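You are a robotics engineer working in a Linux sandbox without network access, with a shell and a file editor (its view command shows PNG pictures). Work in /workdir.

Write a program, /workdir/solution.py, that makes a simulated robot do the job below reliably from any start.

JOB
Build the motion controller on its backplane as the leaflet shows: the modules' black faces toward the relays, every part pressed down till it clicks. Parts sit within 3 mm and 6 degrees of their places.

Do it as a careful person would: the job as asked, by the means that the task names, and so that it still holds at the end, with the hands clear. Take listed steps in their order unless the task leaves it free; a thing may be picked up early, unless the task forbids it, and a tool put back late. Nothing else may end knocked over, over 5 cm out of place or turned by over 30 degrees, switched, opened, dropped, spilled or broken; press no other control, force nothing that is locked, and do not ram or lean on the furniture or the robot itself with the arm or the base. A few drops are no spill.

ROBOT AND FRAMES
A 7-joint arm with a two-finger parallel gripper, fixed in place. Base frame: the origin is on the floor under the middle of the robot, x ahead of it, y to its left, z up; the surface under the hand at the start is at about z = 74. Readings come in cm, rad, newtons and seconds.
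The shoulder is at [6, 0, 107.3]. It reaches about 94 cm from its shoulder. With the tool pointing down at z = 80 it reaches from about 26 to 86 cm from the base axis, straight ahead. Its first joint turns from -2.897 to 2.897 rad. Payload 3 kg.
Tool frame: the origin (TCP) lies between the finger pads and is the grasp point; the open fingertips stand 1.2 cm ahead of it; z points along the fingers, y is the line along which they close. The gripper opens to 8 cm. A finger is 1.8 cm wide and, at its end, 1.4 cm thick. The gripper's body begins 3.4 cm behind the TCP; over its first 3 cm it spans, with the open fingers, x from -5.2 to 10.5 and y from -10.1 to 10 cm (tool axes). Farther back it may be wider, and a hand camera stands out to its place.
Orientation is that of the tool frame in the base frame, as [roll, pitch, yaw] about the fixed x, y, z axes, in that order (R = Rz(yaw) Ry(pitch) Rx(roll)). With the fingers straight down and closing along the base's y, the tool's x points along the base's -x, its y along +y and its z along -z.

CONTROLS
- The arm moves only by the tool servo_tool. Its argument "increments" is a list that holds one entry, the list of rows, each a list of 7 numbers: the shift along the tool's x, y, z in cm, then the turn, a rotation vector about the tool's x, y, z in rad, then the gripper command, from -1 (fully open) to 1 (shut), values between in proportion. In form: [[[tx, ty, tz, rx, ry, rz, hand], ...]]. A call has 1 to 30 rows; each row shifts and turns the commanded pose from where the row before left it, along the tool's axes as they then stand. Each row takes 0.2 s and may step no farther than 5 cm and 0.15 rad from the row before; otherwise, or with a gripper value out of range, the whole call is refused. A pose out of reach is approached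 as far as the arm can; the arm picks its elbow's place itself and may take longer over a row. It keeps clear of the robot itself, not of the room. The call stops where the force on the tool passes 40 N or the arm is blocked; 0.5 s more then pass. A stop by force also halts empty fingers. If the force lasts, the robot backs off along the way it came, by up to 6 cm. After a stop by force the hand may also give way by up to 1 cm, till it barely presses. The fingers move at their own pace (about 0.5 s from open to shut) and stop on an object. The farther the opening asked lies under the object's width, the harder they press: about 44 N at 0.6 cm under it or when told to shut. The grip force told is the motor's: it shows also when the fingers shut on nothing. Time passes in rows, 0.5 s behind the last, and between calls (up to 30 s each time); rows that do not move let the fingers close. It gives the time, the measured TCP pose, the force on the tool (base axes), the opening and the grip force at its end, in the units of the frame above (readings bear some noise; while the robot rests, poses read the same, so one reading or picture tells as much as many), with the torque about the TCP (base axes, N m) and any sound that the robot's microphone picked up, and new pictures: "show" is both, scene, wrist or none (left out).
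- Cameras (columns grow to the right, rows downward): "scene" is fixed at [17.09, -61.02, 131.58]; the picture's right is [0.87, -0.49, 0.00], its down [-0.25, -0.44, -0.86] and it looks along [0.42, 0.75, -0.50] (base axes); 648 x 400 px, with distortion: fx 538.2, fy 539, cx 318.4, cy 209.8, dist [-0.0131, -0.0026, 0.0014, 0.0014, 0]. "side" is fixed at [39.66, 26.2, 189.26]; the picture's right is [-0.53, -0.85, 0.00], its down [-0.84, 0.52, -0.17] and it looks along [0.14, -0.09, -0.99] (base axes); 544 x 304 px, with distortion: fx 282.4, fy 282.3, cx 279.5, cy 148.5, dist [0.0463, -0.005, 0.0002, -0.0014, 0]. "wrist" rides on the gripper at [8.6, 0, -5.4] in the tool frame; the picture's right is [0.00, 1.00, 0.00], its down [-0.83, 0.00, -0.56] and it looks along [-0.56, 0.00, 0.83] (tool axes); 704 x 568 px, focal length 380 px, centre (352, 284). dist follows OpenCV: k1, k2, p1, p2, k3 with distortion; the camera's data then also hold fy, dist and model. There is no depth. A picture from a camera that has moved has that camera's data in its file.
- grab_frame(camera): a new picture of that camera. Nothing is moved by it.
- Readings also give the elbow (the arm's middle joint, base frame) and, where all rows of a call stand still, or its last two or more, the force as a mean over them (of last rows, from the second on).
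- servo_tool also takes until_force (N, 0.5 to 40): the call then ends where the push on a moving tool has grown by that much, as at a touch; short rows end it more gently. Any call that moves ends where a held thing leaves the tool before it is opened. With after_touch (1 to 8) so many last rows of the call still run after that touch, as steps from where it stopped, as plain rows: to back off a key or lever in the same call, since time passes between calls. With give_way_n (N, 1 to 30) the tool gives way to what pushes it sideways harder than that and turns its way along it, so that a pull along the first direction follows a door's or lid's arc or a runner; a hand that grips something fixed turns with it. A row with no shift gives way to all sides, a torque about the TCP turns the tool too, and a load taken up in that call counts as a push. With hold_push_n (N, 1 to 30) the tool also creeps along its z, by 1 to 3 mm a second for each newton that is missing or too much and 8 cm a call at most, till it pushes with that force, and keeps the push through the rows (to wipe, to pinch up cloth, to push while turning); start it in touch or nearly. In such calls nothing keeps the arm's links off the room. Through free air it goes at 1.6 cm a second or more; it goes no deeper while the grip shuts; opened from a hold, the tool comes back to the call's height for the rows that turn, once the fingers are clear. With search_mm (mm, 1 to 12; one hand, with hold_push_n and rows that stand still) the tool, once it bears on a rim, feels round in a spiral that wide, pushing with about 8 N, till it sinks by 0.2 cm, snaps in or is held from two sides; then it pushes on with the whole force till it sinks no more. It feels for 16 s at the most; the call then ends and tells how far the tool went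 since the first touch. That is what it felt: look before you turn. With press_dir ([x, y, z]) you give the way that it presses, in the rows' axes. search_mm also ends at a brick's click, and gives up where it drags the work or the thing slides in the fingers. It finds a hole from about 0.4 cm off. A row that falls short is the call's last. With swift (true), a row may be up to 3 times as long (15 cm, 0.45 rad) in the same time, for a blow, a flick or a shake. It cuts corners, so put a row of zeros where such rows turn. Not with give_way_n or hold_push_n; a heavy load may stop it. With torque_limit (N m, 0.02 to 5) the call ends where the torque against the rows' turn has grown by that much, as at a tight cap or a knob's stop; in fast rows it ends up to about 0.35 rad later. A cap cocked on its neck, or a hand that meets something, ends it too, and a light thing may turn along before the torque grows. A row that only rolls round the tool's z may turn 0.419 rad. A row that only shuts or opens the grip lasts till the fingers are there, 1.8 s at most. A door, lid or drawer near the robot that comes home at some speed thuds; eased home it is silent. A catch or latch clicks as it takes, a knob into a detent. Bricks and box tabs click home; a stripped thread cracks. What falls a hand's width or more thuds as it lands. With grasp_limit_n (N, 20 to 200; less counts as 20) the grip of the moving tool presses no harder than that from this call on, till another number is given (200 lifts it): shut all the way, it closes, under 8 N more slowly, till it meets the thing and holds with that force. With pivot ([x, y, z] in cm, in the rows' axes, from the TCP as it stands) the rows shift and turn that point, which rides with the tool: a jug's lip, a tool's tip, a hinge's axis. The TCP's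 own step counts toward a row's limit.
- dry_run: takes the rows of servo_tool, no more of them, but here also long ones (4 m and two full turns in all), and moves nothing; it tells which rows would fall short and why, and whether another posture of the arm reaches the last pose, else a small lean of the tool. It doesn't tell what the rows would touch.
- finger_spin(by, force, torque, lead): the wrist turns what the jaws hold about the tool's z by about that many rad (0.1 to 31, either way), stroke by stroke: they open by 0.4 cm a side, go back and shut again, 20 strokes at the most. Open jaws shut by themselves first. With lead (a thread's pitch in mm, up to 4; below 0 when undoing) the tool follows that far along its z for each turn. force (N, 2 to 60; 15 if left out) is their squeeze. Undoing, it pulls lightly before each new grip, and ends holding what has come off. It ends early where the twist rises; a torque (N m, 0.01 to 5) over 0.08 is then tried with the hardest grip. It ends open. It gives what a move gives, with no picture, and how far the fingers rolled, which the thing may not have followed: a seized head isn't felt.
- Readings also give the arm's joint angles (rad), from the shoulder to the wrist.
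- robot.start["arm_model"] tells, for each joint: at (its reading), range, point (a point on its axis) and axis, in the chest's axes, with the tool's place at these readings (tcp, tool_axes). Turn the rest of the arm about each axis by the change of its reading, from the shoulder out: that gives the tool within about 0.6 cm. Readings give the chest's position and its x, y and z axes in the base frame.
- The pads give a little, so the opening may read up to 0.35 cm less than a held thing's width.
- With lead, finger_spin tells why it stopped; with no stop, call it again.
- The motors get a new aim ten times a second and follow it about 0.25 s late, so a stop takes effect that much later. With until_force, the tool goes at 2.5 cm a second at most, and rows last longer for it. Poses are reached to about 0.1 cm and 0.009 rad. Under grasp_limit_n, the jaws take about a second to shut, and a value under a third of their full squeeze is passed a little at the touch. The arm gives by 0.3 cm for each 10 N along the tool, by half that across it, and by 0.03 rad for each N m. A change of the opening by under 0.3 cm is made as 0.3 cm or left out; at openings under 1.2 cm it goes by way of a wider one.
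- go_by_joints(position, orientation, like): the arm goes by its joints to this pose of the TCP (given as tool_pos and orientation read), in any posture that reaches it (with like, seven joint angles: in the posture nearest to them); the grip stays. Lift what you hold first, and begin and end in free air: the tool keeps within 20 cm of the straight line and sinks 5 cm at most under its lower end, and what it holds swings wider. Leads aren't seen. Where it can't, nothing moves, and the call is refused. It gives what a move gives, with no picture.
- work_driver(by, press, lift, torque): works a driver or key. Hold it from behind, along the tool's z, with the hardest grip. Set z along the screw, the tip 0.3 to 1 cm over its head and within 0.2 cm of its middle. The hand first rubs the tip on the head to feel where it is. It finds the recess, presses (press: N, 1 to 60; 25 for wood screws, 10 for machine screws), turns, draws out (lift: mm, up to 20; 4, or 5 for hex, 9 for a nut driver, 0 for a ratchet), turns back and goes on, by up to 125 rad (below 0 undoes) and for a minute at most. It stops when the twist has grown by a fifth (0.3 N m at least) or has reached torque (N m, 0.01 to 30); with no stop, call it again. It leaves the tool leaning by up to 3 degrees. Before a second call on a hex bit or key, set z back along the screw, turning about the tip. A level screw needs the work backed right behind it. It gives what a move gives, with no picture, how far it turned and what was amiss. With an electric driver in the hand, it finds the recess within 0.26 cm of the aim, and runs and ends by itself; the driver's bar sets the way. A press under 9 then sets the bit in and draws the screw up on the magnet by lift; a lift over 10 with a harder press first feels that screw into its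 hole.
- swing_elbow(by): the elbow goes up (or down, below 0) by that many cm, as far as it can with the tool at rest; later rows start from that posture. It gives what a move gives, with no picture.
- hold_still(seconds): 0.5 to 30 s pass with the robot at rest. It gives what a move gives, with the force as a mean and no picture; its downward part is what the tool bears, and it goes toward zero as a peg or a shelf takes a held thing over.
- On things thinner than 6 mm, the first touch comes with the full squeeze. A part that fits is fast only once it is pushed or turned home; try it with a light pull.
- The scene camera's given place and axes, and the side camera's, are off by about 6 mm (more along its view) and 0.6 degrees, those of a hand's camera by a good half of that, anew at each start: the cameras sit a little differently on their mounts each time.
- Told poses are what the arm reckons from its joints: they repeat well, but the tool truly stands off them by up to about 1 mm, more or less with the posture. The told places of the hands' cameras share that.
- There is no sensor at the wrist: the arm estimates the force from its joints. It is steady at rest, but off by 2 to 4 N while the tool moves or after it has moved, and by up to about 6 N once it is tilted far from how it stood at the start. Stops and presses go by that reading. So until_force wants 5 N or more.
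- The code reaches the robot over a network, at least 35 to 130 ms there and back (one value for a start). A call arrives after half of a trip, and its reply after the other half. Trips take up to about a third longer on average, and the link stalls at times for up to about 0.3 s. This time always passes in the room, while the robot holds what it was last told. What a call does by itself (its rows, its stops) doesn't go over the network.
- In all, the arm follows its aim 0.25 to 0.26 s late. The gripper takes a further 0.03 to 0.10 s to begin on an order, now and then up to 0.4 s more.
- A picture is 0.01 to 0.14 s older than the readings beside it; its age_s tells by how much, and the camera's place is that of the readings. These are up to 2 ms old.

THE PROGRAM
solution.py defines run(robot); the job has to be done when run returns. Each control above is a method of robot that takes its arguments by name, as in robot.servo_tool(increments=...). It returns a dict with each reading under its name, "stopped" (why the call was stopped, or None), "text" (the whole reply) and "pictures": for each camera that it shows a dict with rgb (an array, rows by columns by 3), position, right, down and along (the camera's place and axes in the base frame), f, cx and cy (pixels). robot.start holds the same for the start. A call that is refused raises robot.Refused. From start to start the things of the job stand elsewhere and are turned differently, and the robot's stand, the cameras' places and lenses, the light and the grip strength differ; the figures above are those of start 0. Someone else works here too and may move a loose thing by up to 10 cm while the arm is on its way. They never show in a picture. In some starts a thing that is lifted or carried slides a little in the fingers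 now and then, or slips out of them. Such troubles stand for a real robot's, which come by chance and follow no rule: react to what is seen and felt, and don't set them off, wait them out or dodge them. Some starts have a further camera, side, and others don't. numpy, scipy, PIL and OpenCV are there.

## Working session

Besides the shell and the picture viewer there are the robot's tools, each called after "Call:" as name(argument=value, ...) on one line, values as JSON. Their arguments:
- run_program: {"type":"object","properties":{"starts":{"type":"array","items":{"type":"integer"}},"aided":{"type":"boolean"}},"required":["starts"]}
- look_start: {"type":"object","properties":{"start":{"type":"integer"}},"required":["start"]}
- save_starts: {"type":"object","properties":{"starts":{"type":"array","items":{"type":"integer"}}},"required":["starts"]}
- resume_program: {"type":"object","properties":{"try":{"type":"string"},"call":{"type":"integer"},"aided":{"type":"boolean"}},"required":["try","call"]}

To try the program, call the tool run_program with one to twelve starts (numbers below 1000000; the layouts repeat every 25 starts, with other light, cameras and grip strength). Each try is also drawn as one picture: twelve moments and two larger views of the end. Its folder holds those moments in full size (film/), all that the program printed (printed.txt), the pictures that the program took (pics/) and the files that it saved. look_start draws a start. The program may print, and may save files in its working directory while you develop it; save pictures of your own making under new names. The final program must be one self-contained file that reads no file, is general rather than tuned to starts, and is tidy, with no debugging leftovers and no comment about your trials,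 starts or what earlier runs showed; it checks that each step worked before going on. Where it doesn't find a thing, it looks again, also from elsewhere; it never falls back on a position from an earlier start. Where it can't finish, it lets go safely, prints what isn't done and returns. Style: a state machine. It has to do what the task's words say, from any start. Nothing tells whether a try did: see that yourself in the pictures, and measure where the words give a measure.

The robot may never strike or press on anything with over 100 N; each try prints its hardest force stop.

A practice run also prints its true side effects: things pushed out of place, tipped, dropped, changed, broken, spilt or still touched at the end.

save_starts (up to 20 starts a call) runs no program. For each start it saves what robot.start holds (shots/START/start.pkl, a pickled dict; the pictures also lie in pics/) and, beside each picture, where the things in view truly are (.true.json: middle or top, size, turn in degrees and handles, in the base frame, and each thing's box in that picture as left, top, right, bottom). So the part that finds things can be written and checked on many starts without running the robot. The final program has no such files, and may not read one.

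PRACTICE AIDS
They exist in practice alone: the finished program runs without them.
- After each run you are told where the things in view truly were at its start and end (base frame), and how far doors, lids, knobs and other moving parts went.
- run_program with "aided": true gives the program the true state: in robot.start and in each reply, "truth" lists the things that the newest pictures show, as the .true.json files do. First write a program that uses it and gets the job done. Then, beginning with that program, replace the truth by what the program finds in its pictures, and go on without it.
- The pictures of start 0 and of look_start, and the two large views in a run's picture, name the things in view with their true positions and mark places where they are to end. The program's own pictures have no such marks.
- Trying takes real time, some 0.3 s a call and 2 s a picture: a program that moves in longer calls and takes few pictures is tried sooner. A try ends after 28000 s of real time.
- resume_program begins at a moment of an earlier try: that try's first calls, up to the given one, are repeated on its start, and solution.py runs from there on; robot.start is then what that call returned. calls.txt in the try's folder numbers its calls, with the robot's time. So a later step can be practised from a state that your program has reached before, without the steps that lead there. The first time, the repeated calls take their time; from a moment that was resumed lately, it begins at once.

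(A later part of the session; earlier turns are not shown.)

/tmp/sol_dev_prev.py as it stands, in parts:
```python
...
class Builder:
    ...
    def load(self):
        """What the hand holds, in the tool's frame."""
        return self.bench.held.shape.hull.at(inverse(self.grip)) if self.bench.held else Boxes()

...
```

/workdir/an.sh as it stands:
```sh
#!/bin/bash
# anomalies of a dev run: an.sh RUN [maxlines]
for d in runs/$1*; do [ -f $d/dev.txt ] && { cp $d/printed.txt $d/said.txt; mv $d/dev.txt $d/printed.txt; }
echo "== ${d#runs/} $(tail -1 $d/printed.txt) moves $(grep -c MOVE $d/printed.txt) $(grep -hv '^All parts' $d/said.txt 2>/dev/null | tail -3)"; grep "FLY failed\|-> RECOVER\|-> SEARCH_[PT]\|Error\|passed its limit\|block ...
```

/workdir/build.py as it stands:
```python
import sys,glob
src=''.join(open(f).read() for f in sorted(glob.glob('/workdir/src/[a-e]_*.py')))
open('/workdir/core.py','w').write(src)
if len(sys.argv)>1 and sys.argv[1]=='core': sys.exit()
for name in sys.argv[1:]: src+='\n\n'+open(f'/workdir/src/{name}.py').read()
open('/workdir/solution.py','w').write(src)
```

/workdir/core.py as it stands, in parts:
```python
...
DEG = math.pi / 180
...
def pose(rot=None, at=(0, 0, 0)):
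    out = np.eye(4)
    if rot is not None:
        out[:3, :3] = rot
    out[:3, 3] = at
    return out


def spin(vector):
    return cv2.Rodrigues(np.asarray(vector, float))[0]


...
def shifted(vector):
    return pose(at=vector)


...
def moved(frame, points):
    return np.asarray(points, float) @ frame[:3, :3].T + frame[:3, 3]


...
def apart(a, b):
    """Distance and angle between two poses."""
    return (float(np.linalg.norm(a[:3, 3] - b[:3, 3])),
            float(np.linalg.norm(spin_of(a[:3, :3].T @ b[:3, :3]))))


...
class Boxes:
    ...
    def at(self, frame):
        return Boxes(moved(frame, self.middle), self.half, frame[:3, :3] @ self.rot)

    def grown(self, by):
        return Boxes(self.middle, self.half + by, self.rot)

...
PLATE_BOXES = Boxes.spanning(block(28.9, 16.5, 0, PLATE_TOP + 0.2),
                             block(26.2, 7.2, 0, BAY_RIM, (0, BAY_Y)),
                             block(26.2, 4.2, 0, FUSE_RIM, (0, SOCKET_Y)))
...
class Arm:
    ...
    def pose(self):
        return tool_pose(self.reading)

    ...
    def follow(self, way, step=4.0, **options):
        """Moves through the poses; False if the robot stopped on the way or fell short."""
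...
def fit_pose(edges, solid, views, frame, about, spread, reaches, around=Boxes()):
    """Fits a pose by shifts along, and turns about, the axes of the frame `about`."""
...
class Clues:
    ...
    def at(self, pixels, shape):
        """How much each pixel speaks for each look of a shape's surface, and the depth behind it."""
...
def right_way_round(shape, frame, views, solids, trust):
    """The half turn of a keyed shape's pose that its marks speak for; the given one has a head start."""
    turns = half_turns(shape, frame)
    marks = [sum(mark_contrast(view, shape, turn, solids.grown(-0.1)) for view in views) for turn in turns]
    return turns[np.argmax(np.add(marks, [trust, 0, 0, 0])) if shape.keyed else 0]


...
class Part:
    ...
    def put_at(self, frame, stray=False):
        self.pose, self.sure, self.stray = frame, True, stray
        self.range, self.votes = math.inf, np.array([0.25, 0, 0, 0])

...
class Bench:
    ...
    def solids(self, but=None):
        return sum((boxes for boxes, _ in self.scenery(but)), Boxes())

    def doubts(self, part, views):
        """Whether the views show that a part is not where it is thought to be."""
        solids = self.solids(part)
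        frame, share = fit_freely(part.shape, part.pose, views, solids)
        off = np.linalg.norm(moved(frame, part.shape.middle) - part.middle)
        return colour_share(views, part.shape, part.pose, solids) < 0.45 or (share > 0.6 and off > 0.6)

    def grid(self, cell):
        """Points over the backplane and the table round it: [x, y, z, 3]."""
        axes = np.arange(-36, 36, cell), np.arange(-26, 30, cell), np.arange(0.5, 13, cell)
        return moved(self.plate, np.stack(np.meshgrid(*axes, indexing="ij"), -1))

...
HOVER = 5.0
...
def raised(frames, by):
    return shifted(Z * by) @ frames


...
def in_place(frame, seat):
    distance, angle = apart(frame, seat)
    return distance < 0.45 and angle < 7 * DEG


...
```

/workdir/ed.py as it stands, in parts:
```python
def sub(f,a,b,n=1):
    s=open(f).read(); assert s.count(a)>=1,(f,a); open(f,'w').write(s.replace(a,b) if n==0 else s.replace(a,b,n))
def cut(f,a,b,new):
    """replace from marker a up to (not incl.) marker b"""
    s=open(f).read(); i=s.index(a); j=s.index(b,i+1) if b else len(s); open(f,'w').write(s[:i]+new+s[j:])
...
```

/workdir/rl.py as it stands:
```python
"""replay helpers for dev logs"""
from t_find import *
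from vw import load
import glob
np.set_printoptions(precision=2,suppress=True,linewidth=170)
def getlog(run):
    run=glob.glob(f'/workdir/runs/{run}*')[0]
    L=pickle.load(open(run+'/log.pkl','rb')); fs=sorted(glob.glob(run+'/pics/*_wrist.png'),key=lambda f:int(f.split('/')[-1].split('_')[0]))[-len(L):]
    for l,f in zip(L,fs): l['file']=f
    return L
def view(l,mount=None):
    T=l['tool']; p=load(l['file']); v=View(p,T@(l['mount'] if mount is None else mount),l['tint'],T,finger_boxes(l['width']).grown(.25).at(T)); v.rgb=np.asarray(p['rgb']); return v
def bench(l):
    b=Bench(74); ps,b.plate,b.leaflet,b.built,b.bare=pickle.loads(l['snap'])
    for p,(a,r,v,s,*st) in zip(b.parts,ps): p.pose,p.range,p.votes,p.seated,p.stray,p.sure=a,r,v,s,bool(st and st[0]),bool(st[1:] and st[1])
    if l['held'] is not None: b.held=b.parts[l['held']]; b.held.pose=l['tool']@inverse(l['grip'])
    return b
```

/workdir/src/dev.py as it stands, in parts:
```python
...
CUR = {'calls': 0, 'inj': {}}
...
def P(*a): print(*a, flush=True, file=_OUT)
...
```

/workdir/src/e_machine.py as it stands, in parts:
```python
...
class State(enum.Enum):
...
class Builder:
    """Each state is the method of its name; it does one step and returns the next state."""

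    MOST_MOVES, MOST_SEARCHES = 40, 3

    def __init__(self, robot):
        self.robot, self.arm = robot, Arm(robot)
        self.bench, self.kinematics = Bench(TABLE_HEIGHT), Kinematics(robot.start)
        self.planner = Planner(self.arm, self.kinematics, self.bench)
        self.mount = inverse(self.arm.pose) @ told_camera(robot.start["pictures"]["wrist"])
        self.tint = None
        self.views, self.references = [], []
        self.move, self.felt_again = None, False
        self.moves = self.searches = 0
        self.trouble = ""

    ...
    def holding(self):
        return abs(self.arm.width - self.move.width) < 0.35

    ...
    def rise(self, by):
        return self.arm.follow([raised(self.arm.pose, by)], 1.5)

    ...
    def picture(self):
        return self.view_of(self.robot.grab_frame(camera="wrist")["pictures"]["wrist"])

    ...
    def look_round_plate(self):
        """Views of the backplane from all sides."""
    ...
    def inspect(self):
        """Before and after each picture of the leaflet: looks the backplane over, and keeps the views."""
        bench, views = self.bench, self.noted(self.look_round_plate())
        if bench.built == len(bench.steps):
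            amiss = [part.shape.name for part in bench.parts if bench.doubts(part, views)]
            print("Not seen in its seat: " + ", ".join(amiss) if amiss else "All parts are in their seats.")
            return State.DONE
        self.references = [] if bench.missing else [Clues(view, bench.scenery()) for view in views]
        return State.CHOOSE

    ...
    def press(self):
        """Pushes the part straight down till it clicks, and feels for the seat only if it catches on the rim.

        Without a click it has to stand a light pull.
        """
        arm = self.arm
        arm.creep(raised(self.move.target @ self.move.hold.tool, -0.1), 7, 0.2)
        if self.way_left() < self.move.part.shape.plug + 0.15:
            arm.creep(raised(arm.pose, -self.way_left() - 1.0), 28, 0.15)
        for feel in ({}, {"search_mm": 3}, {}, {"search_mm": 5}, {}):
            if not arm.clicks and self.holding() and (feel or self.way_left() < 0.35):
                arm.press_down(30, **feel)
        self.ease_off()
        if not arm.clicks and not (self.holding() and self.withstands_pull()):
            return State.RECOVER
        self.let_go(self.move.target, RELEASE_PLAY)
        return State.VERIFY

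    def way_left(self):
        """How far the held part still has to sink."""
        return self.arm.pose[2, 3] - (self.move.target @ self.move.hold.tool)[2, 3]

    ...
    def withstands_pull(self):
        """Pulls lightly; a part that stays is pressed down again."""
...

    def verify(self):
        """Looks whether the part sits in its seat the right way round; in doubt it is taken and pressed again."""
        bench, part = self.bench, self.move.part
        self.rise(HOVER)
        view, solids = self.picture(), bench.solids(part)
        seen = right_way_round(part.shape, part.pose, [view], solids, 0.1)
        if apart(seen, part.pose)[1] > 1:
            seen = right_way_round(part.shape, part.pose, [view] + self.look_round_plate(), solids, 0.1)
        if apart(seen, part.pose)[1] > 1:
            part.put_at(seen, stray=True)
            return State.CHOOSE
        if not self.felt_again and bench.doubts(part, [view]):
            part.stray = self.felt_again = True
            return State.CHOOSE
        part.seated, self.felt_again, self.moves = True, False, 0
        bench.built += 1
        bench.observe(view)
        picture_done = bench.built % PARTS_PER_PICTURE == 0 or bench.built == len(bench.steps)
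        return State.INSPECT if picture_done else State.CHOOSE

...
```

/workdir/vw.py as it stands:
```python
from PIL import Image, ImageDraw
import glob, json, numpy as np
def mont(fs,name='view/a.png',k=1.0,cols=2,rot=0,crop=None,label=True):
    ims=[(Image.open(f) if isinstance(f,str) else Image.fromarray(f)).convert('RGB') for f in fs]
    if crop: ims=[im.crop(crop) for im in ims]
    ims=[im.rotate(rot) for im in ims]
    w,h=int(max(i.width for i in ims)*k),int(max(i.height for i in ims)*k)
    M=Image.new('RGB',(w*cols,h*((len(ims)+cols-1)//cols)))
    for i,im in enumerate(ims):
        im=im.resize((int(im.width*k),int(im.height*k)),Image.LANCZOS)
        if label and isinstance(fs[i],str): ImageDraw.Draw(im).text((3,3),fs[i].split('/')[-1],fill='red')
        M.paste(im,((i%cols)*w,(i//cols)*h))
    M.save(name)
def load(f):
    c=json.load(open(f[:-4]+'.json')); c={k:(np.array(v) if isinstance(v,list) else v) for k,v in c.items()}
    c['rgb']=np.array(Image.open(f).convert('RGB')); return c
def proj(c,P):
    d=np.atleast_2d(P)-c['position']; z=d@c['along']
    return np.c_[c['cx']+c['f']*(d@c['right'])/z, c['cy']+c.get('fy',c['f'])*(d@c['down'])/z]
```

```bash
cd /workdir && sed -i 's/shape.plug + 0.15:/shape.plug + 0.4:/' src/e_machine.py && cat > src/tilt.py <<'EOF'
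# experiment: only relays and fuses, put in askew on purpose
_survey0, _press0 = Builder.survey, Builder.press
def survey(self):
    out = _survey0(self); self.bench.built = 12; return State.CHOOSE if out is State.INSPECT else out
def press(self):
    arm, m = self.arm, self.move; tried = CUR.setdefault('tried', set()); k = self.bench.built
    if k in tried: return _press0(self)
    tried.add(k); rng = np.random.default_rng(int(abs(self.bench.plate[:3, 3].sum()) * 1e4) + k)
    a = rng.uniform(6, 12); axis = [X, Y, -X, -Y][k % 4]; seat = m.target
    m.target = seat @ shifted(Z * .3) @ pose(spin(axis * a * DEG)) @ shifted(-Z * .3)
    arm.follow([raised(m.target @ m.hold.tool, m.part.shape.plug + .6)], .5)
    out = _press0(self); m.target = seat
    if out is State.VERIFY: m.part.put_at(seat)
    self.robot.grab_frame(camera='wrist'); c = moved(seat, m.part.shape.middle)
    t = [t for t in CUR['truth'] or [] if np.linalg.norm(t['centre'] - c) < 1.5]
    P('RES', m.part.shape.name[:5], axis, 'asked %.1f' % a, out.name, 'clicks', arm.clicks, t and (t[0]['tilt'], (t[0]['centre'] - c).round(2).tolist()))
    return out
Builder.survey, Builder.press = survey, press
Builder.inspect = lambda self: State.DONE if self.bench.built == 17 else State.CHOOSE
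EOF
python3 build.py dev tilt
```

```text
(no output)
```

Call:
run_program(starts=[160,163,169,170], aided=true)

```text
start 160: the program ran to its end; ended at 670 s after 335 calls; force stops 0; side effects: none; picture: runs/032_start160/film.png
truly, at the start (base frame, cm): supply module middle [65.4, -12.2, 75.9], turned -76.0 degrees; processor module middle [59.3, 3.1, 76.2], turned 90.0 degrees; input module middle [68.9, -3.1, 75.2], turned -4.0 degrees; output module middle [36.7, -66.0, 75.2], turned 86.0 degrees; safety module middle [40.0, -32.4, 75.2], turned 60.0 degrees; axis module middle [62.6, -64.8, 75.5], turned -108.0 degrees; terminal block middle [42.9, -8.5, 74.7], turned -24.0 degrees; memory block middle [70.6, -26.7, 74.7], turned 98.0 degrees; terminal block middle [50.9, -9.9, 74.7], turned -166.0 degrees; terminal block middle [69.7, -31.5, 74.7], turned -102.0 degrees; terminal block middle [51.2, -60.1, 74.7], turned -116.0 degrees; terminal block middle [68.6, -46.8, 74.7], turned -166.0 degrees; plug-in relay middle [33.9, -10.2, 75.1], turned 19.0 degrees; plug-in relay middle [52.1, 9.7, 75.1], turned -49.0 degrees; plug-in relay middle [40.0, -19.9, 75.1], turned -159.0 degrees; fuse carrier middle [54.6, -71.2, 74.7], turned 156.0 degrees
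truly, at the end (base frame, cm): supply module middle [65.4, -12.2, 75.9], turned -76.0 degrees; processor module middle [59.3, 3.1, 76.2], turned 90.0 degrees; input module middle [68.9, -3.1, 75.2], turned -4.0 degrees; output module middle [36.7, -66.0, 75.2], turned 86.0 degrees; safety module middle [40.0, -32.4, 75.2], turned 60.0 degrees; axis module middle [62.6, -64.8, 75.5], turned -108.0 degrees; terminal block middle [42.9, -8.5, 74.7], turned -24.0 degrees; memory block middle [70.6, -26.7, 74.7], turned 98.0 degrees; terminal block middle [50.9, -9.9, 74.7], turned -166.0 degrees; terminal block middle [69.7, -31.5, 74.7], turned -102.0 degrees; terminal block middle [51.2, -60.1, 74.7], turned -116.0 degrees; terminal block middle [68.6, -46.8, 74.7], turned -166.0 degrees; plug-in relay middle [50.7, -32.2, 77.0], turned -90.0 degrees; plug-in relay middle [50.9, -23.0, 77.1], turned -90.0 degrees; plug-in relay middle [50.7, -27.7, 77.1], turned -90.0 degrees; fuse carrier middle [50.7, -42.8, 76.3], turned -90.0 degrees

start 163: the program ran to its end; ended at 593 s after 283 calls; force stops 0; side effects: none; picture: runs/032_start163/film.png
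truly, at the start (base frame, cm): supply module middle [58.4, 29.9, 75.9], turned 9.0 degrees; processor module middle [39.3, 29.2, 76.2], turned -90.0 degrees; input module middle [59.4, 43.5, 75.2], turned -147.0 degrees; output module middle [81.3, -20.6, 75.2], turned -6.0 degrees; safety module middle [70.4, 26.1, 75.2], turned -5.0 degrees; axis module middle [61.0, -16.7, 75.5], turned 72.0 degrees; terminal block middle [79.8, 34.1, 74.7], turned -82.0 degrees; memory block middle [70.3, 40.2, 74.7], turned 155.0 degrees; terminal block middle [51.3, 35.0, 74.7], turned -25.0 degrees; terminal block middle [34.3, 12.1, 74.7], turned -89.0 degrees; terminal block middle [50.1, -17.5, 74.7], turned 143.0 degrees; terminal block middle [68.5, -13.4, 74.7], turned 47.0 degrees; plug-in relay middle [69.1, 9.8, 76.1], turned 163.0 degrees; plug-in relay middle [69.3, 17.4, 75.1], turned -91.0 degrees; plug-in relay middle [44.7, 39.9, 75.1], turned 25.0 degrees; fuse carrier middle [41.9, 4.6, 74.7], turned 151.0 degrees
truly, at the end (base frame, cm): supply module middle [58.4, 29.9, 75.9], turned 9.0 degrees; processor module middle [39.3, 29.2, 76.2], turned -90.0 degrees; input module middle [59.4, 43.5, 75.2], turned -147.0 degrees; output module middle [81.3, -20.6, 75.2], turned -6.0 degrees; safety module middle [70.4, 26.1, 75.2], turned -5.0 degrees; axis module middle [61.0, -16.7, 75.5], turned 72.0 degrees; terminal block middle [79.8, 34.1, 74.7], turned -82.0 degrees; memory block middle [70.3, 40.2, 74.7], turned 155.0 degrees; terminal block middle [51.3, 35.0, 74.7], turned -25.0 degrees; terminal block middle [34.3, 12.1, 74.7], turned -89.0 degrees; terminal block middle [50.1, -17.5, 74.7], turned 143.0 degrees; terminal block middle [68.5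, -13.4, 74.7], turned 47.0 degrees; plug-in relay middle [50.7, 17.2, 77.1], turned 90.0 degrees; plug-in relay middle [50.7, 12.8, 77.0], turned -90.0 degrees; plug-in relay middle [50.9, 22.0, 77.1], turned -90.0 degrees; fuse carrier middle [50.7, 6.9, 77.0], turned -90.0 degrees

start 169: the program ran to its end; ended at 660 s after 327 calls; force stops 1, the hardest at 40 N; side effects: none; picture: runs/032_start169/film.png
truly, at the start (base frame, cm): supply module middle [44.2, 56.5, 75.9], turned -19.0 degrees; processor module middle [48.7, 24.2, 76.2], turned 39.0 degrees; input module middle [23.8, 65.4, 75.2], turned -8.0 degrees; output module middle [62.3, 8.1, 75.2], turned -178.0 degrees; safety module middle [76.4, 12.7, 75.2], turned -114.0 degrees; axis module middle [82.9, 19.4, 75.5], turned -25.0 degrees; terminal block middle [43.4, 67.3, 74.7], turned -50.0 degrees; memory block middle [61.6, 55.5, 74.7], turned -12.0 degrees; terminal block middle [41.8, 43.1, 74.7], turned 76.0 degrees; terminal block middle [92.3, 11.5, 74.7], turned 88.0 degrees; terminal block middle [73.4, 38.7, 74.7], turned -99.0 degrees; terminal block middle [82.2, 32.4, 74.7], turned 96.0 degrees; plug-in relay middle [55.9, 19.7, 75.1], turned -13.0 degrees; plug-in relay middle [20.3, 43.4, 75.1], turned 42.0 degrees; plug-in relay middle [38.6, 37.0, 75.1], turned 29.0 degrees; fuse carrier middle [74.6, 21.7, 74.7], turned -45.0 degrees
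truly, at the end (base frame, cm): supply module middle [44.2, 56.5, 75.9], turned -19.0 degrees; processor module middle [48.7, 24.2, 76.2], turned 39.0 degrees; input module middle [23.8, 65.4, 75.2], turned -8.0 degrees; output module middle [62.3, 8.1, 75.2], turned -178.0 degrees; safety module middle [76.4, 12.7, 75.2], turned -114.0 degrees; axis module middle [82.9, 19.4, 75.5], turned -25.0 degrees; terminal block middle [43.4, 67.3, 74.7], turned -50.0 degrees; memory block middle [61.6, 55.5, 74.7], turned -12.0 degrees; terminal block middle [41.8, 43.1, 74.7], turned 76.0 degrees; terminal block middle [92.3, 11.5, 74.7], turned 88.0 degrees; terminal block middle [70.5, 2.5, 74.7], turned 91.0 degrees; terminal block middle [82.2, 32.4, 74.7], turned 96.0 degrees; plug-in relay middle [54.9, 30.9, 77.1], turned -44.0 degrees; plug-in relay middle [48.5, 37.2, 77.1], turned -45.0 degrees; plug-in relay middle [51.9, 34.0, 77.1], turned -45.0 degrees; fuse carrier middle [59.3, 26.5, 76.3], turned -45.0 degrees

start 170: the program ran to its end; ended at 756 s after 375 calls; force stops 0; side effects: none; picture: runs/032_start170/film.png
truly, at the start (base frame, cm): supply module middle [74.2, 20.4, 75.9], turned 91.0 degrees; processor module middle [57.4, 49.7, 76.2], turned -143.0 degrees; input module middle [43.7, 41.1, 75.2], turned 126.0 degrees; output module middle [66.6, -22.0, 75.2], turned -45.0 degrees; safety module middle [54.5, -18.0, 75.2], turned -128.0 degrees; axis module middle [63.1, -8.1, 75.5], turned 110.0 degrees; terminal block middle [65.8, 37.0, 74.7], turned -128.0 degrees; memory block middle [54.4, 36.9, 74.7], turned 101.0 degrees; terminal block middle [44.4, 22.4, 74.7], turned 68.0 degrees; terminal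 block middle [75.1, -15.5, 74.7], turned 18.0 degrees; terminal block middle [76.4, 11.6, 74.7], turned -122.0 degrees; terminal block middle [48.0, -0.3, 74.7], turned 20.0 degrees; plug-in relay middle [44.2, 58.6, 75.1], turned 70.0 degrees; plug-in relay middle [38.7, 17.6, 75.1], turned 109.0 degrees; plug-in relay middle [72.7, 39.6, 75.1], turned -13.0 degrees; fuse carrier middle [41.0, -9.7, 74.7], turned -71.0 degrees
truly, at the end (base frame, cm): supply module middle [74.2, 20.4, 75.9], turned 91.0 degrees; processor module middle [57.4, 49.7, 76.2], turned -143.0 degrees; input module middle [43.7, 41.1, 75.2], turned 126.0 degrees; output module middle [66.6, -22.0, 75.2], turned -45.0 degrees; safety module middle [54.5, -18.0, 75.2], turned -128.0 degrees; axis module middle [63.1, -8.1, 75.5], turned 110.0 degrees; terminal block middle [65.8, 37.0, 74.7], turned -128.0 degrees; memory block middle [54.4, 36.9, 74.7], turned 101.0 degrees; terminal block middle [44.4, 22.4, 74.7], turned 68.0 degrees; terminal block middle [75.1, -15.5, 74.7], turned 18.0 degrees; terminal block middle [76.4, 11.6, 74.7], turned -122.0 degrees; terminal block middle [48.0, -0.3, 74.7], turned 20.0 degrees; plug-in relay middle [55.7, 22.4, 77.0], turned 90.0 degrees; plug-in relay middle [55.6, 17.8, 77.1], turned -90.0 degrees; plug-in relay middle [55.7, 27.0, 77.0], turned -90.0 degrees; fuse carrier middle [55.7, 11.8, 76.3], turned 90.0 degrees
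```

```bash
cd /workdir; ./an.sh 032 0 >/dev/null; grep -h "^RES " runs/032*/printed.txt | sort | sed 's/  */ /g'; grep -B22 -A8 "^RES fuse.*clicks 0" runs/032_start163/printed.txt | cut -c1-175 | head -60
```

```text
RES fuse [-0. -1. -0.] asked 10.3 RECOVER clicks 0 []
RES fuse [-0. -1. -0.] asked 11.5 VERIFY clicks 0 (5, [0.0, 0.12, 0.64])
RES fuse [-0. -1. -0.] asked 6.7 RECOVER clicks 0 (8, [-0.0, 0.23, 1.06])
RES fuse [-0. -1. -0.] asked 9.3 RECOVER clicks 0 (6, [-0.07, 0.01, 0.87])
RES fuse [1. 0. 0.] asked 11.1 VERIFY clicks 0 []
RES fuse [1. 0. 0.] asked 6.9 RECOVER clicks 0 (6, [0.14, 0.09, 0.9])
RES fuse [1. 0. 0.] asked 7.5 VERIFY clicks 0 []
RES fuse [1. 0. 0.] asked 8.3 RECOVER clicks 0 []
RES relay [-1. -0. -0.] asked 10.5 RECOVER clicks 0 (20, [0.7, 0.02, 1.04])
RES relay [-1. -0. -0.] asked 10.9 RECOVER clicks 0 (20, [-0.26, 0.69, 0.9])
RES relay [-1. -0. -0.] asked 7.4 VERIFY clicks 1 (5, [-0.11, 0.03, 0.16])
RES relay [-1. -0. -0.] asked 8.2 VERIFY clicks 1 (7, [-0.11, 0.08, 0.07])
RES relay [0. 1. 0.] asked 11.7 RECOVER clicks 0 (14, [-0.11, -0.47, 0.86])
RES relay [0. 1. 0.] asked 6.3 VERIFY clicks 1 (6, [-0.01, -0.18, 0.14])
RES relay [0. 1. 0.] asked 6.4 VERIFY clicks 1 (6, [0.25, -0.17, 0.07])
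RES relay [0. 1. 0.] asked 6.5 VERIFY clicks 1 (6, [0.03, -0.21, 0.1])
RES relay [1. 0. 0.] asked 10.2 RECOVER clicks 0 (10, [0.28, 0.03, 0.86])
RES relay [1. 0. 0.] asked 6.0 VERIFY clicks 1 (5, [0.19, 0.02, 0.14])
RES relay [1. 0. 0.] asked 7.9 VERIFY clicks 1 (5, [0.23, -0.01, 0.1])
RES relay [1. 0. 0.] asked 8.1 VERIFY clicks 1 (5, [0.01, -0.11, 0.07])
[15] t=417 c=197 CHOOSE -> APPROACH (0.3s)
  MOVE fuse carrier turn [ 45.46 -24.01  74.71] [1. 0. 0.] tilt 51 roll -0 skew 0 open 5.0 merit 0.61 -> [ 51.46 -28.02  74.01]
    pic 37 APPROACH
[15] t=422 c=200 APPROACH -> GRASP (0.5s)
    c202 {'until_force': 9} [45.74, -25.18, 75.67] F [0.2, 0.0, -1.5] w 5.0   
[15] t=429 c=205 GRASP -> SET_DOWN (0.0s)
    c208 {'until_force': 5} [50.98, -28.93, 76.78] F [0.7, 0.2, 1.8] w 2.52   stopped in row 11: the force on the tool changed by as much as was asked; the commanded pose now 
[15] t=443 c=209 SET_DOWN -> CHOOSE (0.0s)
[15] t=443 c=209 CHOOSE -> APPROACH (0.3s)
  MOVE fuse carrier SEAT [ 51.46 -28.02  75.56] [0. 0. 1.] tilt 0 roll 0 skew 0 open 3.8 merit 1.37 -> [50.7   6.78 74.81]
    pic 38 APPROACH
[15] t=448 c=212 APPROACH -> GRASP (0.6s)
    c214 {'until_force': 9} [51.5, -28.21, 77.24] F [0.5, 0.2, -0.5] w 3.82   
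[15] t=455 c=217 GRASP -> ALIGN (0.0s)
    c219 {'until_force': 7} [50.74, 6.81, 79.81] F [0.5, -0.4, 0.1] w 1.3   
[15] t=463 c=221 ALIGN -> PRESS (0.0s)
    c223 {'until_force': 7} [50.74, 7.45, 78.99] F [0.8, 0.4, 2.2] w 1.3   stopped in row 6: the force on the tool changed by as much as was asked; the commanded pose now lies
    c224 {'until_force': 28} [50.75, 7.43, 78.68] F [0.7, -0.2, 1.0] w 1.3   stopped in row 11: the force on the tool changed by as much as was asked; the commanded pose now l
    c225 {'hold_push_n': 30, 'search_mm': 3} [50.87, 7.38, 78.65] F [2.5, -2.2, 1.6] w 1.3  [0.1, 0.0, -0.05] stopped in row 5: it sank and bears again, or is held from two si
    c226 {'hold_push_n': 30, 'search_mm': 5} [50.81, 7.37, 78.63] F [0.7, -0.9, 2.2] w 1.3  [-0.07, -0.03, -0.02] stopped in row 5: it sank and bears again, or is held from tw
    c230 {'hold_push_n': 25} [50.82, 7.38, 78.63] F [-7.7, -2.4, 23.6] w 1.3   
    PULL True
RES fuse  [-0. -1. -0.] asked 11.5 VERIFY clicks 0 (5, [0.0, 0.12, 0.64])
[15] t=499 c=233 PRESS -> VERIFY (0.0s)
    pic 39 VERIFY
    TILT carrier 5 clicks 0
    SEATCHECK ok fuse carrier 1 colour 0.83 edges 0.60 off 0.03 
[16] t=501 c=235 VERIFY -> CHOOSE (0.3s)
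[16] t=501 c=235 CHOOSE -> APPROACH (0.4s)
  MOVE fuse carrier shift [34.55 -3.93 74.71] [1. 0. 0.] tilt 15 roll -0 skew 0 open 5.0 merit 0.59 -> [ 46.24 -22.67  74.71]
    pic 40 APPROACH
--
[16] t=519 c=245 CHOOSE -> APPROACH (0.3s)
  MOVE fuse carrier turn [ 45.46 -24.01  74.71] [1. 0. 0.] tilt 51 roll -0 skew 0 open 5.0 merit 0.61 -> [ 51.46 -28.02  74.01]
    pic 41 APPROACH
[16] t=527 c=248 APPROACH -> GRASP (0.3s)
    c250 {'until_force': 9} [44.74, -25.03, 75.73] F [0.1, -0.1, -0.7] w 5.0   
[16] t=534 c=253 GRASP -> SET_DOWN (0.0s)
    c256 {'until_force': 5} [51.96, -28.95, 76.91] F [0.2, -0.4, 1.5] w 2.5   stopped in row 10: the force on the tool changed by as much as was asked; the commanded pose now 
[16] t=547 c=257 SET_DOWN -> CHOOSE (0.0s)
[16] t=547 c=257 CHOOSE -> APPROACH (0.3s)
  MOVE fuse carrier SEAT [ 51.46 -28.02  75.56] [0. 0. 1.] tilt 0 roll 0 skew 0 open 3.8 merit 1.37 -> [50.69  2.18 74.81]
    pic 42 APPROACH
[16] t=552 c=260 APPROACH -> GRASP (0.4s)
    c262 {'until_force': 9} [51.56, -28.02, 77.24] F [2.2, 0.0, 1.5] w 3.8   
[16] t=558 c=265 GRASP -> ALIGN (0.0s)
    c267 {'until_force': 7} [50.68, 2.19, 79.91] F [1.5, -0.3, 1.5] w 1.3   
[16] t=566 c=269 ALIGN -> PRESS (0.0s)
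    c271 {'until_force': 7} [50.15, 2.19, 78.97] F [-0.1, -0.6, 3.1] w 1.3   stopped in row 7: the force on the tool changed by as much as was asked; the commanded pose now li
    c272 {'until_force': 28} [50.19, 2.2, 78.67] F [2.0, 0.6, -0.2] w 1.3   stopped in row 12: the force on the tool changed by as much as was asked; the commanded pose now li
    c273 {'hold_push_n': 30, 'search_mm': 3} [50.21, 2.26, 78.66] F [1.3, -0.4, 1.8] w 1.3  [0.06, 0.06, 0.0] stopped in row 5: it sank and bears again, or is held from two si
    c274 {'hold_push_n': 30, 'search_mm': 5} [50.17, 2.24, 78.64] F [1.2, 0.8, 2.7] w 1.3  [-0.04, -0.02, -0.02] stopped in row 5: it sank and bears again, or is held from two
    c278 {'hold_push_n': 25} [50.16, 2.24, 78.63] F [-7.9, 0.4, 22.7] w 1.3   
    PULL True
RES fuse  [1. 0. 0.] asked 11.1 VERIFY clicks 0 []
[16] t=592 c=281 PRESS -> VERIFY (0.0s)
    pic 43 VERIFY
    SEATCHECK ok fuse carrier 1 colour 0.76 edges 0.79 off 0.25 
[17] t=593 c=283 VERIFY -> INSPECT (0.3s)
[17] t=593 c=283 INSPECT -> DONE (0.0s)
```

```bash
cd /workdir; python3 build.py core; cat > t_lean.py <<'EOF'
from rl import *
import collections
from multiprocessing import Pool
cv2.setNumThreads(1)
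def lean(shape,frame,views,solids):
    f,s=fit_pose(shape.edges,shape.boxes.grown(-.02),views,frame,frame@shifted(Z*shape.plug),[.01,.01,.01,.1,.1,.01],[12,8,5,3,2],solids.grown(-.1))
    top=Z*shape.size[2]
    return np.linalg.norm(moved(f,top)-moved(frame,top)),np.degrees(apart(f,frame)[1]),s
def run(d):
    L=getlog(d.split('/')[-1]) if '032' not in d else None; out=[]
    if L is None:
        L=pickle.load(open(d+'/log.pkl','rb'))
        for l in L: l['file']=d+'/pics/%03d_wrist.png'%(l['call'])
    for i,l in enumerate(L):
        if l['state']!='VERIFY': continue
        b=bench(l); p=b.parts[l['focus']]
        if '032' in d:
            b.solids=lambda but: PLATE_BOXES.at(b.plate)
        t=[t for t in l['truth'] or [] if np.linalg.norm(t['centre']-p.middle)<1.2]
        out.append((d[5:],i,p.shape.name.split()[-1] if 'mem' not in p.shape.name else 'mem',t[0]['tilt'] if t else -1,*lean(p.shape,p.pose,[view(l)],b.solids(p))))
    return out
if __name__=='__main__':
    with Pool(2) as P: R=sum(P.map(run,sorted(sum((glob.glob('runs/%s*'%r) for r in ('021','027','031','032')),[]))),[])
    G=collections.defaultdict(list)
    for r in R: G[r[2:4]].append(r[4:])
    for k,v in sorted(G.items()):
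        v=np.array(v); print(k,len(v),'off',np.percentile(v[:,0],[0,50,95,100]),'deg',np.percentile(v[:,1],[0,50,95,100]).round(1),'share',np.percentile(v[:,2],[0,50]))
EOF
export OMP_NUM_THREADS=1 OPENBLAS_NUM_THREADS=1; ./py t_lean.py
```

```text
multiprocessing.pool.RemoteTraceback: 
"""
Traceback (most recent call last):
  File "/workdir/t_lean.py", line 20, in run
    out.append((d[5:],i,p.shape.name.split()[-1] if 'mem' not in p.shape.name else 'mem',t[0]['tilt'] if t else -1,*lean(p.shape,p.pose,[view(l)],b.solids(p))))
                                                                                                                                         ~~~~^^^
  File "/workdir/rl.py", line 12, in view
    T=l['tool']; p=load(l['file']); v=View(p,T@(l['mount'] if mount is None else mount),l['tint'],T,finger_boxes(l['width']).grown(.25).at(T)); v.rgb=np.asarray(p['rgb']); return v
                   ~~~~^^^^^^^^^^^
  File "/workdir/vw.py", line 15, in load
    c=json.load(open(f[:-4]+'.json')); c={k:(np.array(v) if isinstance(v,list) else v) for k,v in c.items()}
                ~~~~^^^^^^^^^^^^^^^^
FileNotFoundError: [Errno 2] No such file or directory: 'runs/032_start160/pics/087_wrist.json'
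"""

The above exception was the direct cause of the following exception:

Traceback (most recent call last):
  File "/workdir/t_lean.py", line 23, in <module>
    with Pool(2) as P: R=sum(P.map(run,sorted(sum((glob.glob('runs/%s*'%r) for r in ('021','027','031','032')),[]))),[])
                             ~~~~~^^^^^^^^^^^^^^^^^^^^^^^^^^^^^^^^^^^^^^^^^^^^^^^^^^^^^^^^^^^^^^^^^^^^^^^^^^^^^^^^^^
FileNotFoundError: [Errno 2] No such file or directory: 'runs/032_start160/pics/087_wrist.json'
```

```bash
cd /workdir && python3 - <<'EOF'
s=open('t_lean.py').read()
s=s.replace("""        for l in L: l['file']=d+'/pics/%03d_wrist.png'%(l['call'])
""","""        import json
        F=[(int(f.split('/')[-1].split('_')[0]),np.array(json.load(open(f[:-4]+'.json'))['position']),f) for f in glob.glob(d+'/pics/*_wrist.png')]
        for l in L: l['file']=min(F,key=lambda f:np.linalg.norm(f[1]-(l['tool']@l['mount'])[:3,3])+.002*abs(f[0]-l['call']))[2]
""")
open('t_lean.py','w').write(s)
EOF
export OMP_NUM_THREADS=1 OPENBLAS_NUM_THREADS=1; ./py t_lean.py 2>&1 | tail -25
```

```text
('block', 0) 180 off [0.   0.04 0.08 0.35] deg [ 0.1  1.2  2.6 11.3] share [0.51 0.81]
('carrier', -1) 40 off [0.01 0.05 0.15 0.18] deg [0.2 1.5 4.4 5.2] share [0.53 0.81]
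('carrier', 0) 28 off [0.01 0.04 0.08 0.11] deg [0.3 1.2 2.5 3.2] share [0.65 0.83]
('carrier', 1) 8 off [0.02 0.06 0.09 0.09] deg [0.5 1.8 2.7 2.8] share [0.61 0.84]
('carrier', 2) 1 off [0.08 0.08 0.08 0.08] deg [2.5 2.5 2.5 2.5] share [0.85 0.85]
('carrier', 3) 1 off [0.08 0.08 0.08 0.08] deg [2.5 2.5 2.5 2.5] share [0.87 0.87]
('carrier', 4) 1 off [0.19 0.19 0.19 0.19] deg [5.6 5.6 5.6 5.6] share [0.72 0.72]
('carrier', 5) 1 off [0.36 0.36 0.36 0.36] deg [10.8 10.8 10.8 10.8] share [0.69 0.69]
('mem', 0) 36 off [0.02 0.07 0.14 0.16] deg [0.6 2.2 4.3 5.1] share [0.69 0.91]
('module', 0) 217 off [0.   0.03 0.07 0.2 ] deg [0.  0.4 0.8 2.2] share [0.57 0.96]
('relay', 0) 54 off [0.02 0.07 0.1  0.12] deg [0.3 1.2 1.7 2.1] share [0.67 0.85]
('relay', 1) 43 off [0.02 0.08 0.18 0.21] deg [0.4 1.4 3.  3.5] share [0.66 0.83]
('relay', 2) 11 off [0.06 0.15 0.19 0.2 ] deg [1.1 2.4 3.2 3.4] share [0.6  0.86]
('relay', 3) 2 off [0.12 0.21 0.29 0.3 ] deg [2.1 3.5 4.8 5. ] share [0.73 0.74]
('relay', 4) 2 off [0.26 0.33 0.39 0.4 ] deg [4.5 5.5 6.5 6.6] share [0.59 0.64]
('relay', 5) 4 off [0.25 0.34 0.39 0.39] deg [4.3 5.7 6.5 6.6] share [0.77 0.78]
('relay', 6) 3 off [0.39 0.4  0.44 0.44] deg [6.6 6.8 7.3 7.4] share [0.75 0.77]
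('relay', 7) 1 off [0.43 0.43 0.43 0.43] deg [7.2 7.2 7.2 7.2] share [0.87 0.87]
```

```bash
cd /workdir && cat > /tmp/e4.py <<'EOF'
from ed import *
sub(D,'''    def grid(self, cell):
''','''    def wrong_pose(self, part, views):
        """The pose of a part in its seat, if the views show that it is the wrong way round or leans."""
        shape, solids = part.shape, self.solids(part)
        frame = right_way_round(shape, part.pose, views, solids, 0.1)
        frame = fit_pose(shape.edges, shape.boxes.grown(-0.02), views, frame, part.pose @ shifted(Z * shape.plug),
                         [0.01] * 3 + [0.1, 0.1, 0.01], [12, 8, 5, 3, 2], solids.grown(-0.1))[0]
        off = np.linalg.norm(moved(frame, shape.corners) - moved(part.pose, shape.corners), axis=2).max()
        return frame if off > 0.33 else None

    def grid(self, cell):
''')
sub(D,"angle < 7 * DEG","angle < 5 * DEG")
cut(E,"    def verify(self):","        bench.built += 1\n",'''    def verify(self):
        """Looks whether the part sits well.  In doubt it is pressed again; if it sits wrongly, it is taken out."""
        bench, part = self.bench, self.move.part
        self.rise(HOVER)
        view = self.picture()
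        seen = part.pose if not self.redone and bench.doubts(part, [view]) else None
        if self.redone < self.MOST_REDONE and bench.wrong_pose(part, [view]) is not None:
            wrong = bench.wrong_pose(part, [view] + self.look_round_plate())
            seen = seen if wrong is None else wrong
        if seen is not None:
            part.put_at(seen, stray=True)
            self.redone += 1
            return State.CHOOSE
        part.seated, self.redone, self.moves = True, 0, 0
''')
sub(E,"MOST_MOVES, MOST_SEARCHES = 40, 3","MOST_MOVES, MOST_SEARCHES, MOST_REDONE = 40, 3, 3")
sub(E,'''        self.move, self.felt_again = None, False
        self.moves = self.searches = 0
''','''        self.move = None
        self.moves = self.searches = self.redone = 0
''')
sub(E,'''        Without a click it has to stand a light pull.
        """
        arm = self.arm
''','''        Only a part that was found in its seat may do without a click, if it stands a light pull.
        """
        arm = self.arm
''')
sub(E,'''        if not arm.clicks and not (self.holding() and self.withstands_pull()):
''','''        was_home = self.move.part.stray and self.holding() and self.way_left() < 0.35
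        if not arm.clicks and not (was_home and self.withstands_pull()):
''')
sub(E,'''            amiss = [part.shape.name for part in bench.parts if bench.doubts(part, views)]
''','''            amiss = [part.shape.name for part in bench.parts
                     if bench.doubts(part, views) or bench.wrong_pose(part, views) is not None]
''')
EOF
cat ed.py; ./py /tmp/e4.py; grep -n "def verify" -A24 src/e_machine.py; grep -n "^def moved" -A4 src/a_model.py; python3 build.py core; cat > t_lean2.py <<'EOF'
from rl import *
import collections
from multiprocessing import Pool
cv2.setNumThreads(1)
def off(b,part,views):
    shape,solids=part.shape,b.solids(part)
    f=right_way_round(shape,part.pose,views,solids,.1)
    f=fit_pose(shape.edges,shape.boxes.grown(-.02),views,f,part.pose@shifted(Z*shape.plug),[.01]*3+[.1,.1,.01],[12,8,5,3,2],solids.grown(-.1))[0]
    return np.linalg.norm(moved(f,shape.corners)-moved(part.pose,shape.corners),axis=2).max()
def run(d):
    L=getlog(d.split('/')[-1]); out=[]; b=bench(L[-1]); vs=[view(l) for l in L[-4:]]
    V={l['focus']:l for l in L if l['state']=='VERIFY'}
    for k,p in enumerate(b.parts):
        l=V[k]; t=[t for t in l['truth'] or [] if np.linalg.norm(t['centre']-p.middle)<1.2]; c=bench(l); v=view(l)
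        out.append((p.shape.name.split()[-1] if 'mem' not in p.shape.name else 'mem',t[0]['tilt']>2 if t else -1,off(c,c.parts[k],[v]),off(b,p,vs),off(b,p,vs+[v]) if k>5 else 0))
    return out
if __name__=='__main__':
    with Pool(2) as P: R=sum(P.map(run,sorted(sum((glob.glob('runs/%s*'%r) for r in ('021','027','031')),[]))),[])
    G=collections.defaultdict(list)
    for r in R: G[r[:2]].append(r[2:])
    for k,v in sorted(G.items()):
        v=np.array(v); print(k,len(v),*[np.sort(v[:,i])[-4:] for i in range(3)])
EOF
export OMP_NUM_THREADS=1 OPENBLAS_NUM_THREADS=1; ./py t_lean2.py 2>&1 | tail
```

```text
def sub(f,a,b,n=1):
    s=open(f).read(); assert s.count(a)>=1,(f,a); open(f,'w').write(s.replace(a,b) if n==0 else s.replace(a,b,n))
def cut(f,a,b,new):
    """replace from marker a up to (not incl.) marker b"""
    s=open(f).read(); i=s.index(a); j=s.index(b,i+1) if b else len(s); open(f,'w').write(s[:i]+new+s[j:])
A,B,C,D,E,V=['/workdir/src/'+n+'.py' for n in ('a_model','b_arm','c_vision','d_plan','e_machine','dev')]
353:    def verify(self):
354-        """Looks whether the part sits well.  In doubt it is pressed again; if it sits wrongly, it is taken out."""
355-        bench, part = self.bench, self.move.part
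356-        self.rise(HOVER)
357-        view = self.picture()
358-        seen = part.pose if not self.redone and bench.doubts(part, [view]) else None
359-        if self.redone < self.MOST_REDONE and bench.wrong_pose(part, [view]) is not None:
360-            wrong = bench.wrong_pose(part, [view] + self.look_round_plate())
361-            seen = seen if wrong is None else wrong
362-        if seen is not None:
363-            part.put_at(seen, stray=True)
364-            self.redone += 1
365-            return State.CHOOSE
366-        part.seated, self.redone, self.moves = True, 0, 0
367-        bench.built += 1
368-        bench.observe(view)
369-        picture_done = bench.built % PARTS_PER_PICTURE == 0 or bench.built == len(bench.steps)
370-        return State.INSPECT if picture_done else State.CHOOSE
371-
372-    def recover(self):
373-        """After a stop, a miss or a slip: gets clear, and finds out where the part is now."""
374-        bench, move, part = self.bench, self.move, self.move.part
375-        if bench.held and not self.holding():
376-            self.let_go(self.arm.pose @ inverse(move.hold.tool), 2.4)
377-            part.lose()
57:def moved(frame, points):
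58-    return np.asarray(points, float) @ frame[:3, :3].T + frame[:3, 3]
59-
60-
61-def wrap(angle, middle=0.0):
('block', False) 180 [0.17 0.29 0.37 0.39] [0.08 0.08 0.1  0.1 ] [0.08 0.08 0.08 0.09]
('carrier', -1) 36 [0.15 0.17 0.18 0.2 ] [0.11 0.16 0.19 0.2 ] [0.11 0.14 0.18 0.19]
('carrier', False) 34 [0.1  0.1  0.12 0.14] [0.07 0.08 0.09 0.1 ] [0.08 0.09 0.1  0.1 ]
('carrier', True) 2 [0.09 0.21] [0.17 0.21] [0.18 0.18]
('mem', False) 36 [0.14 0.15 0.17 0.18] [0.12 0.14 0.16 0.2 ] [0.08 0.08 0.12 0.14]
('module', False) 216 [0.12 0.14 0.21 0.23] [0.1  0.12 0.13 0.14] [0. 0. 0. 0.]
('relay', False) 104 [0.2  0.22 0.23 0.24] [0.16 0.17 0.19 0.2 ] [0.17 0.18 0.19 0.19]
('relay', True) 4 [0.14 0.3  0.34 0.44] [0.26 0.27 0.28 0.32] [0.24 0.28 0.32 0.36]
```

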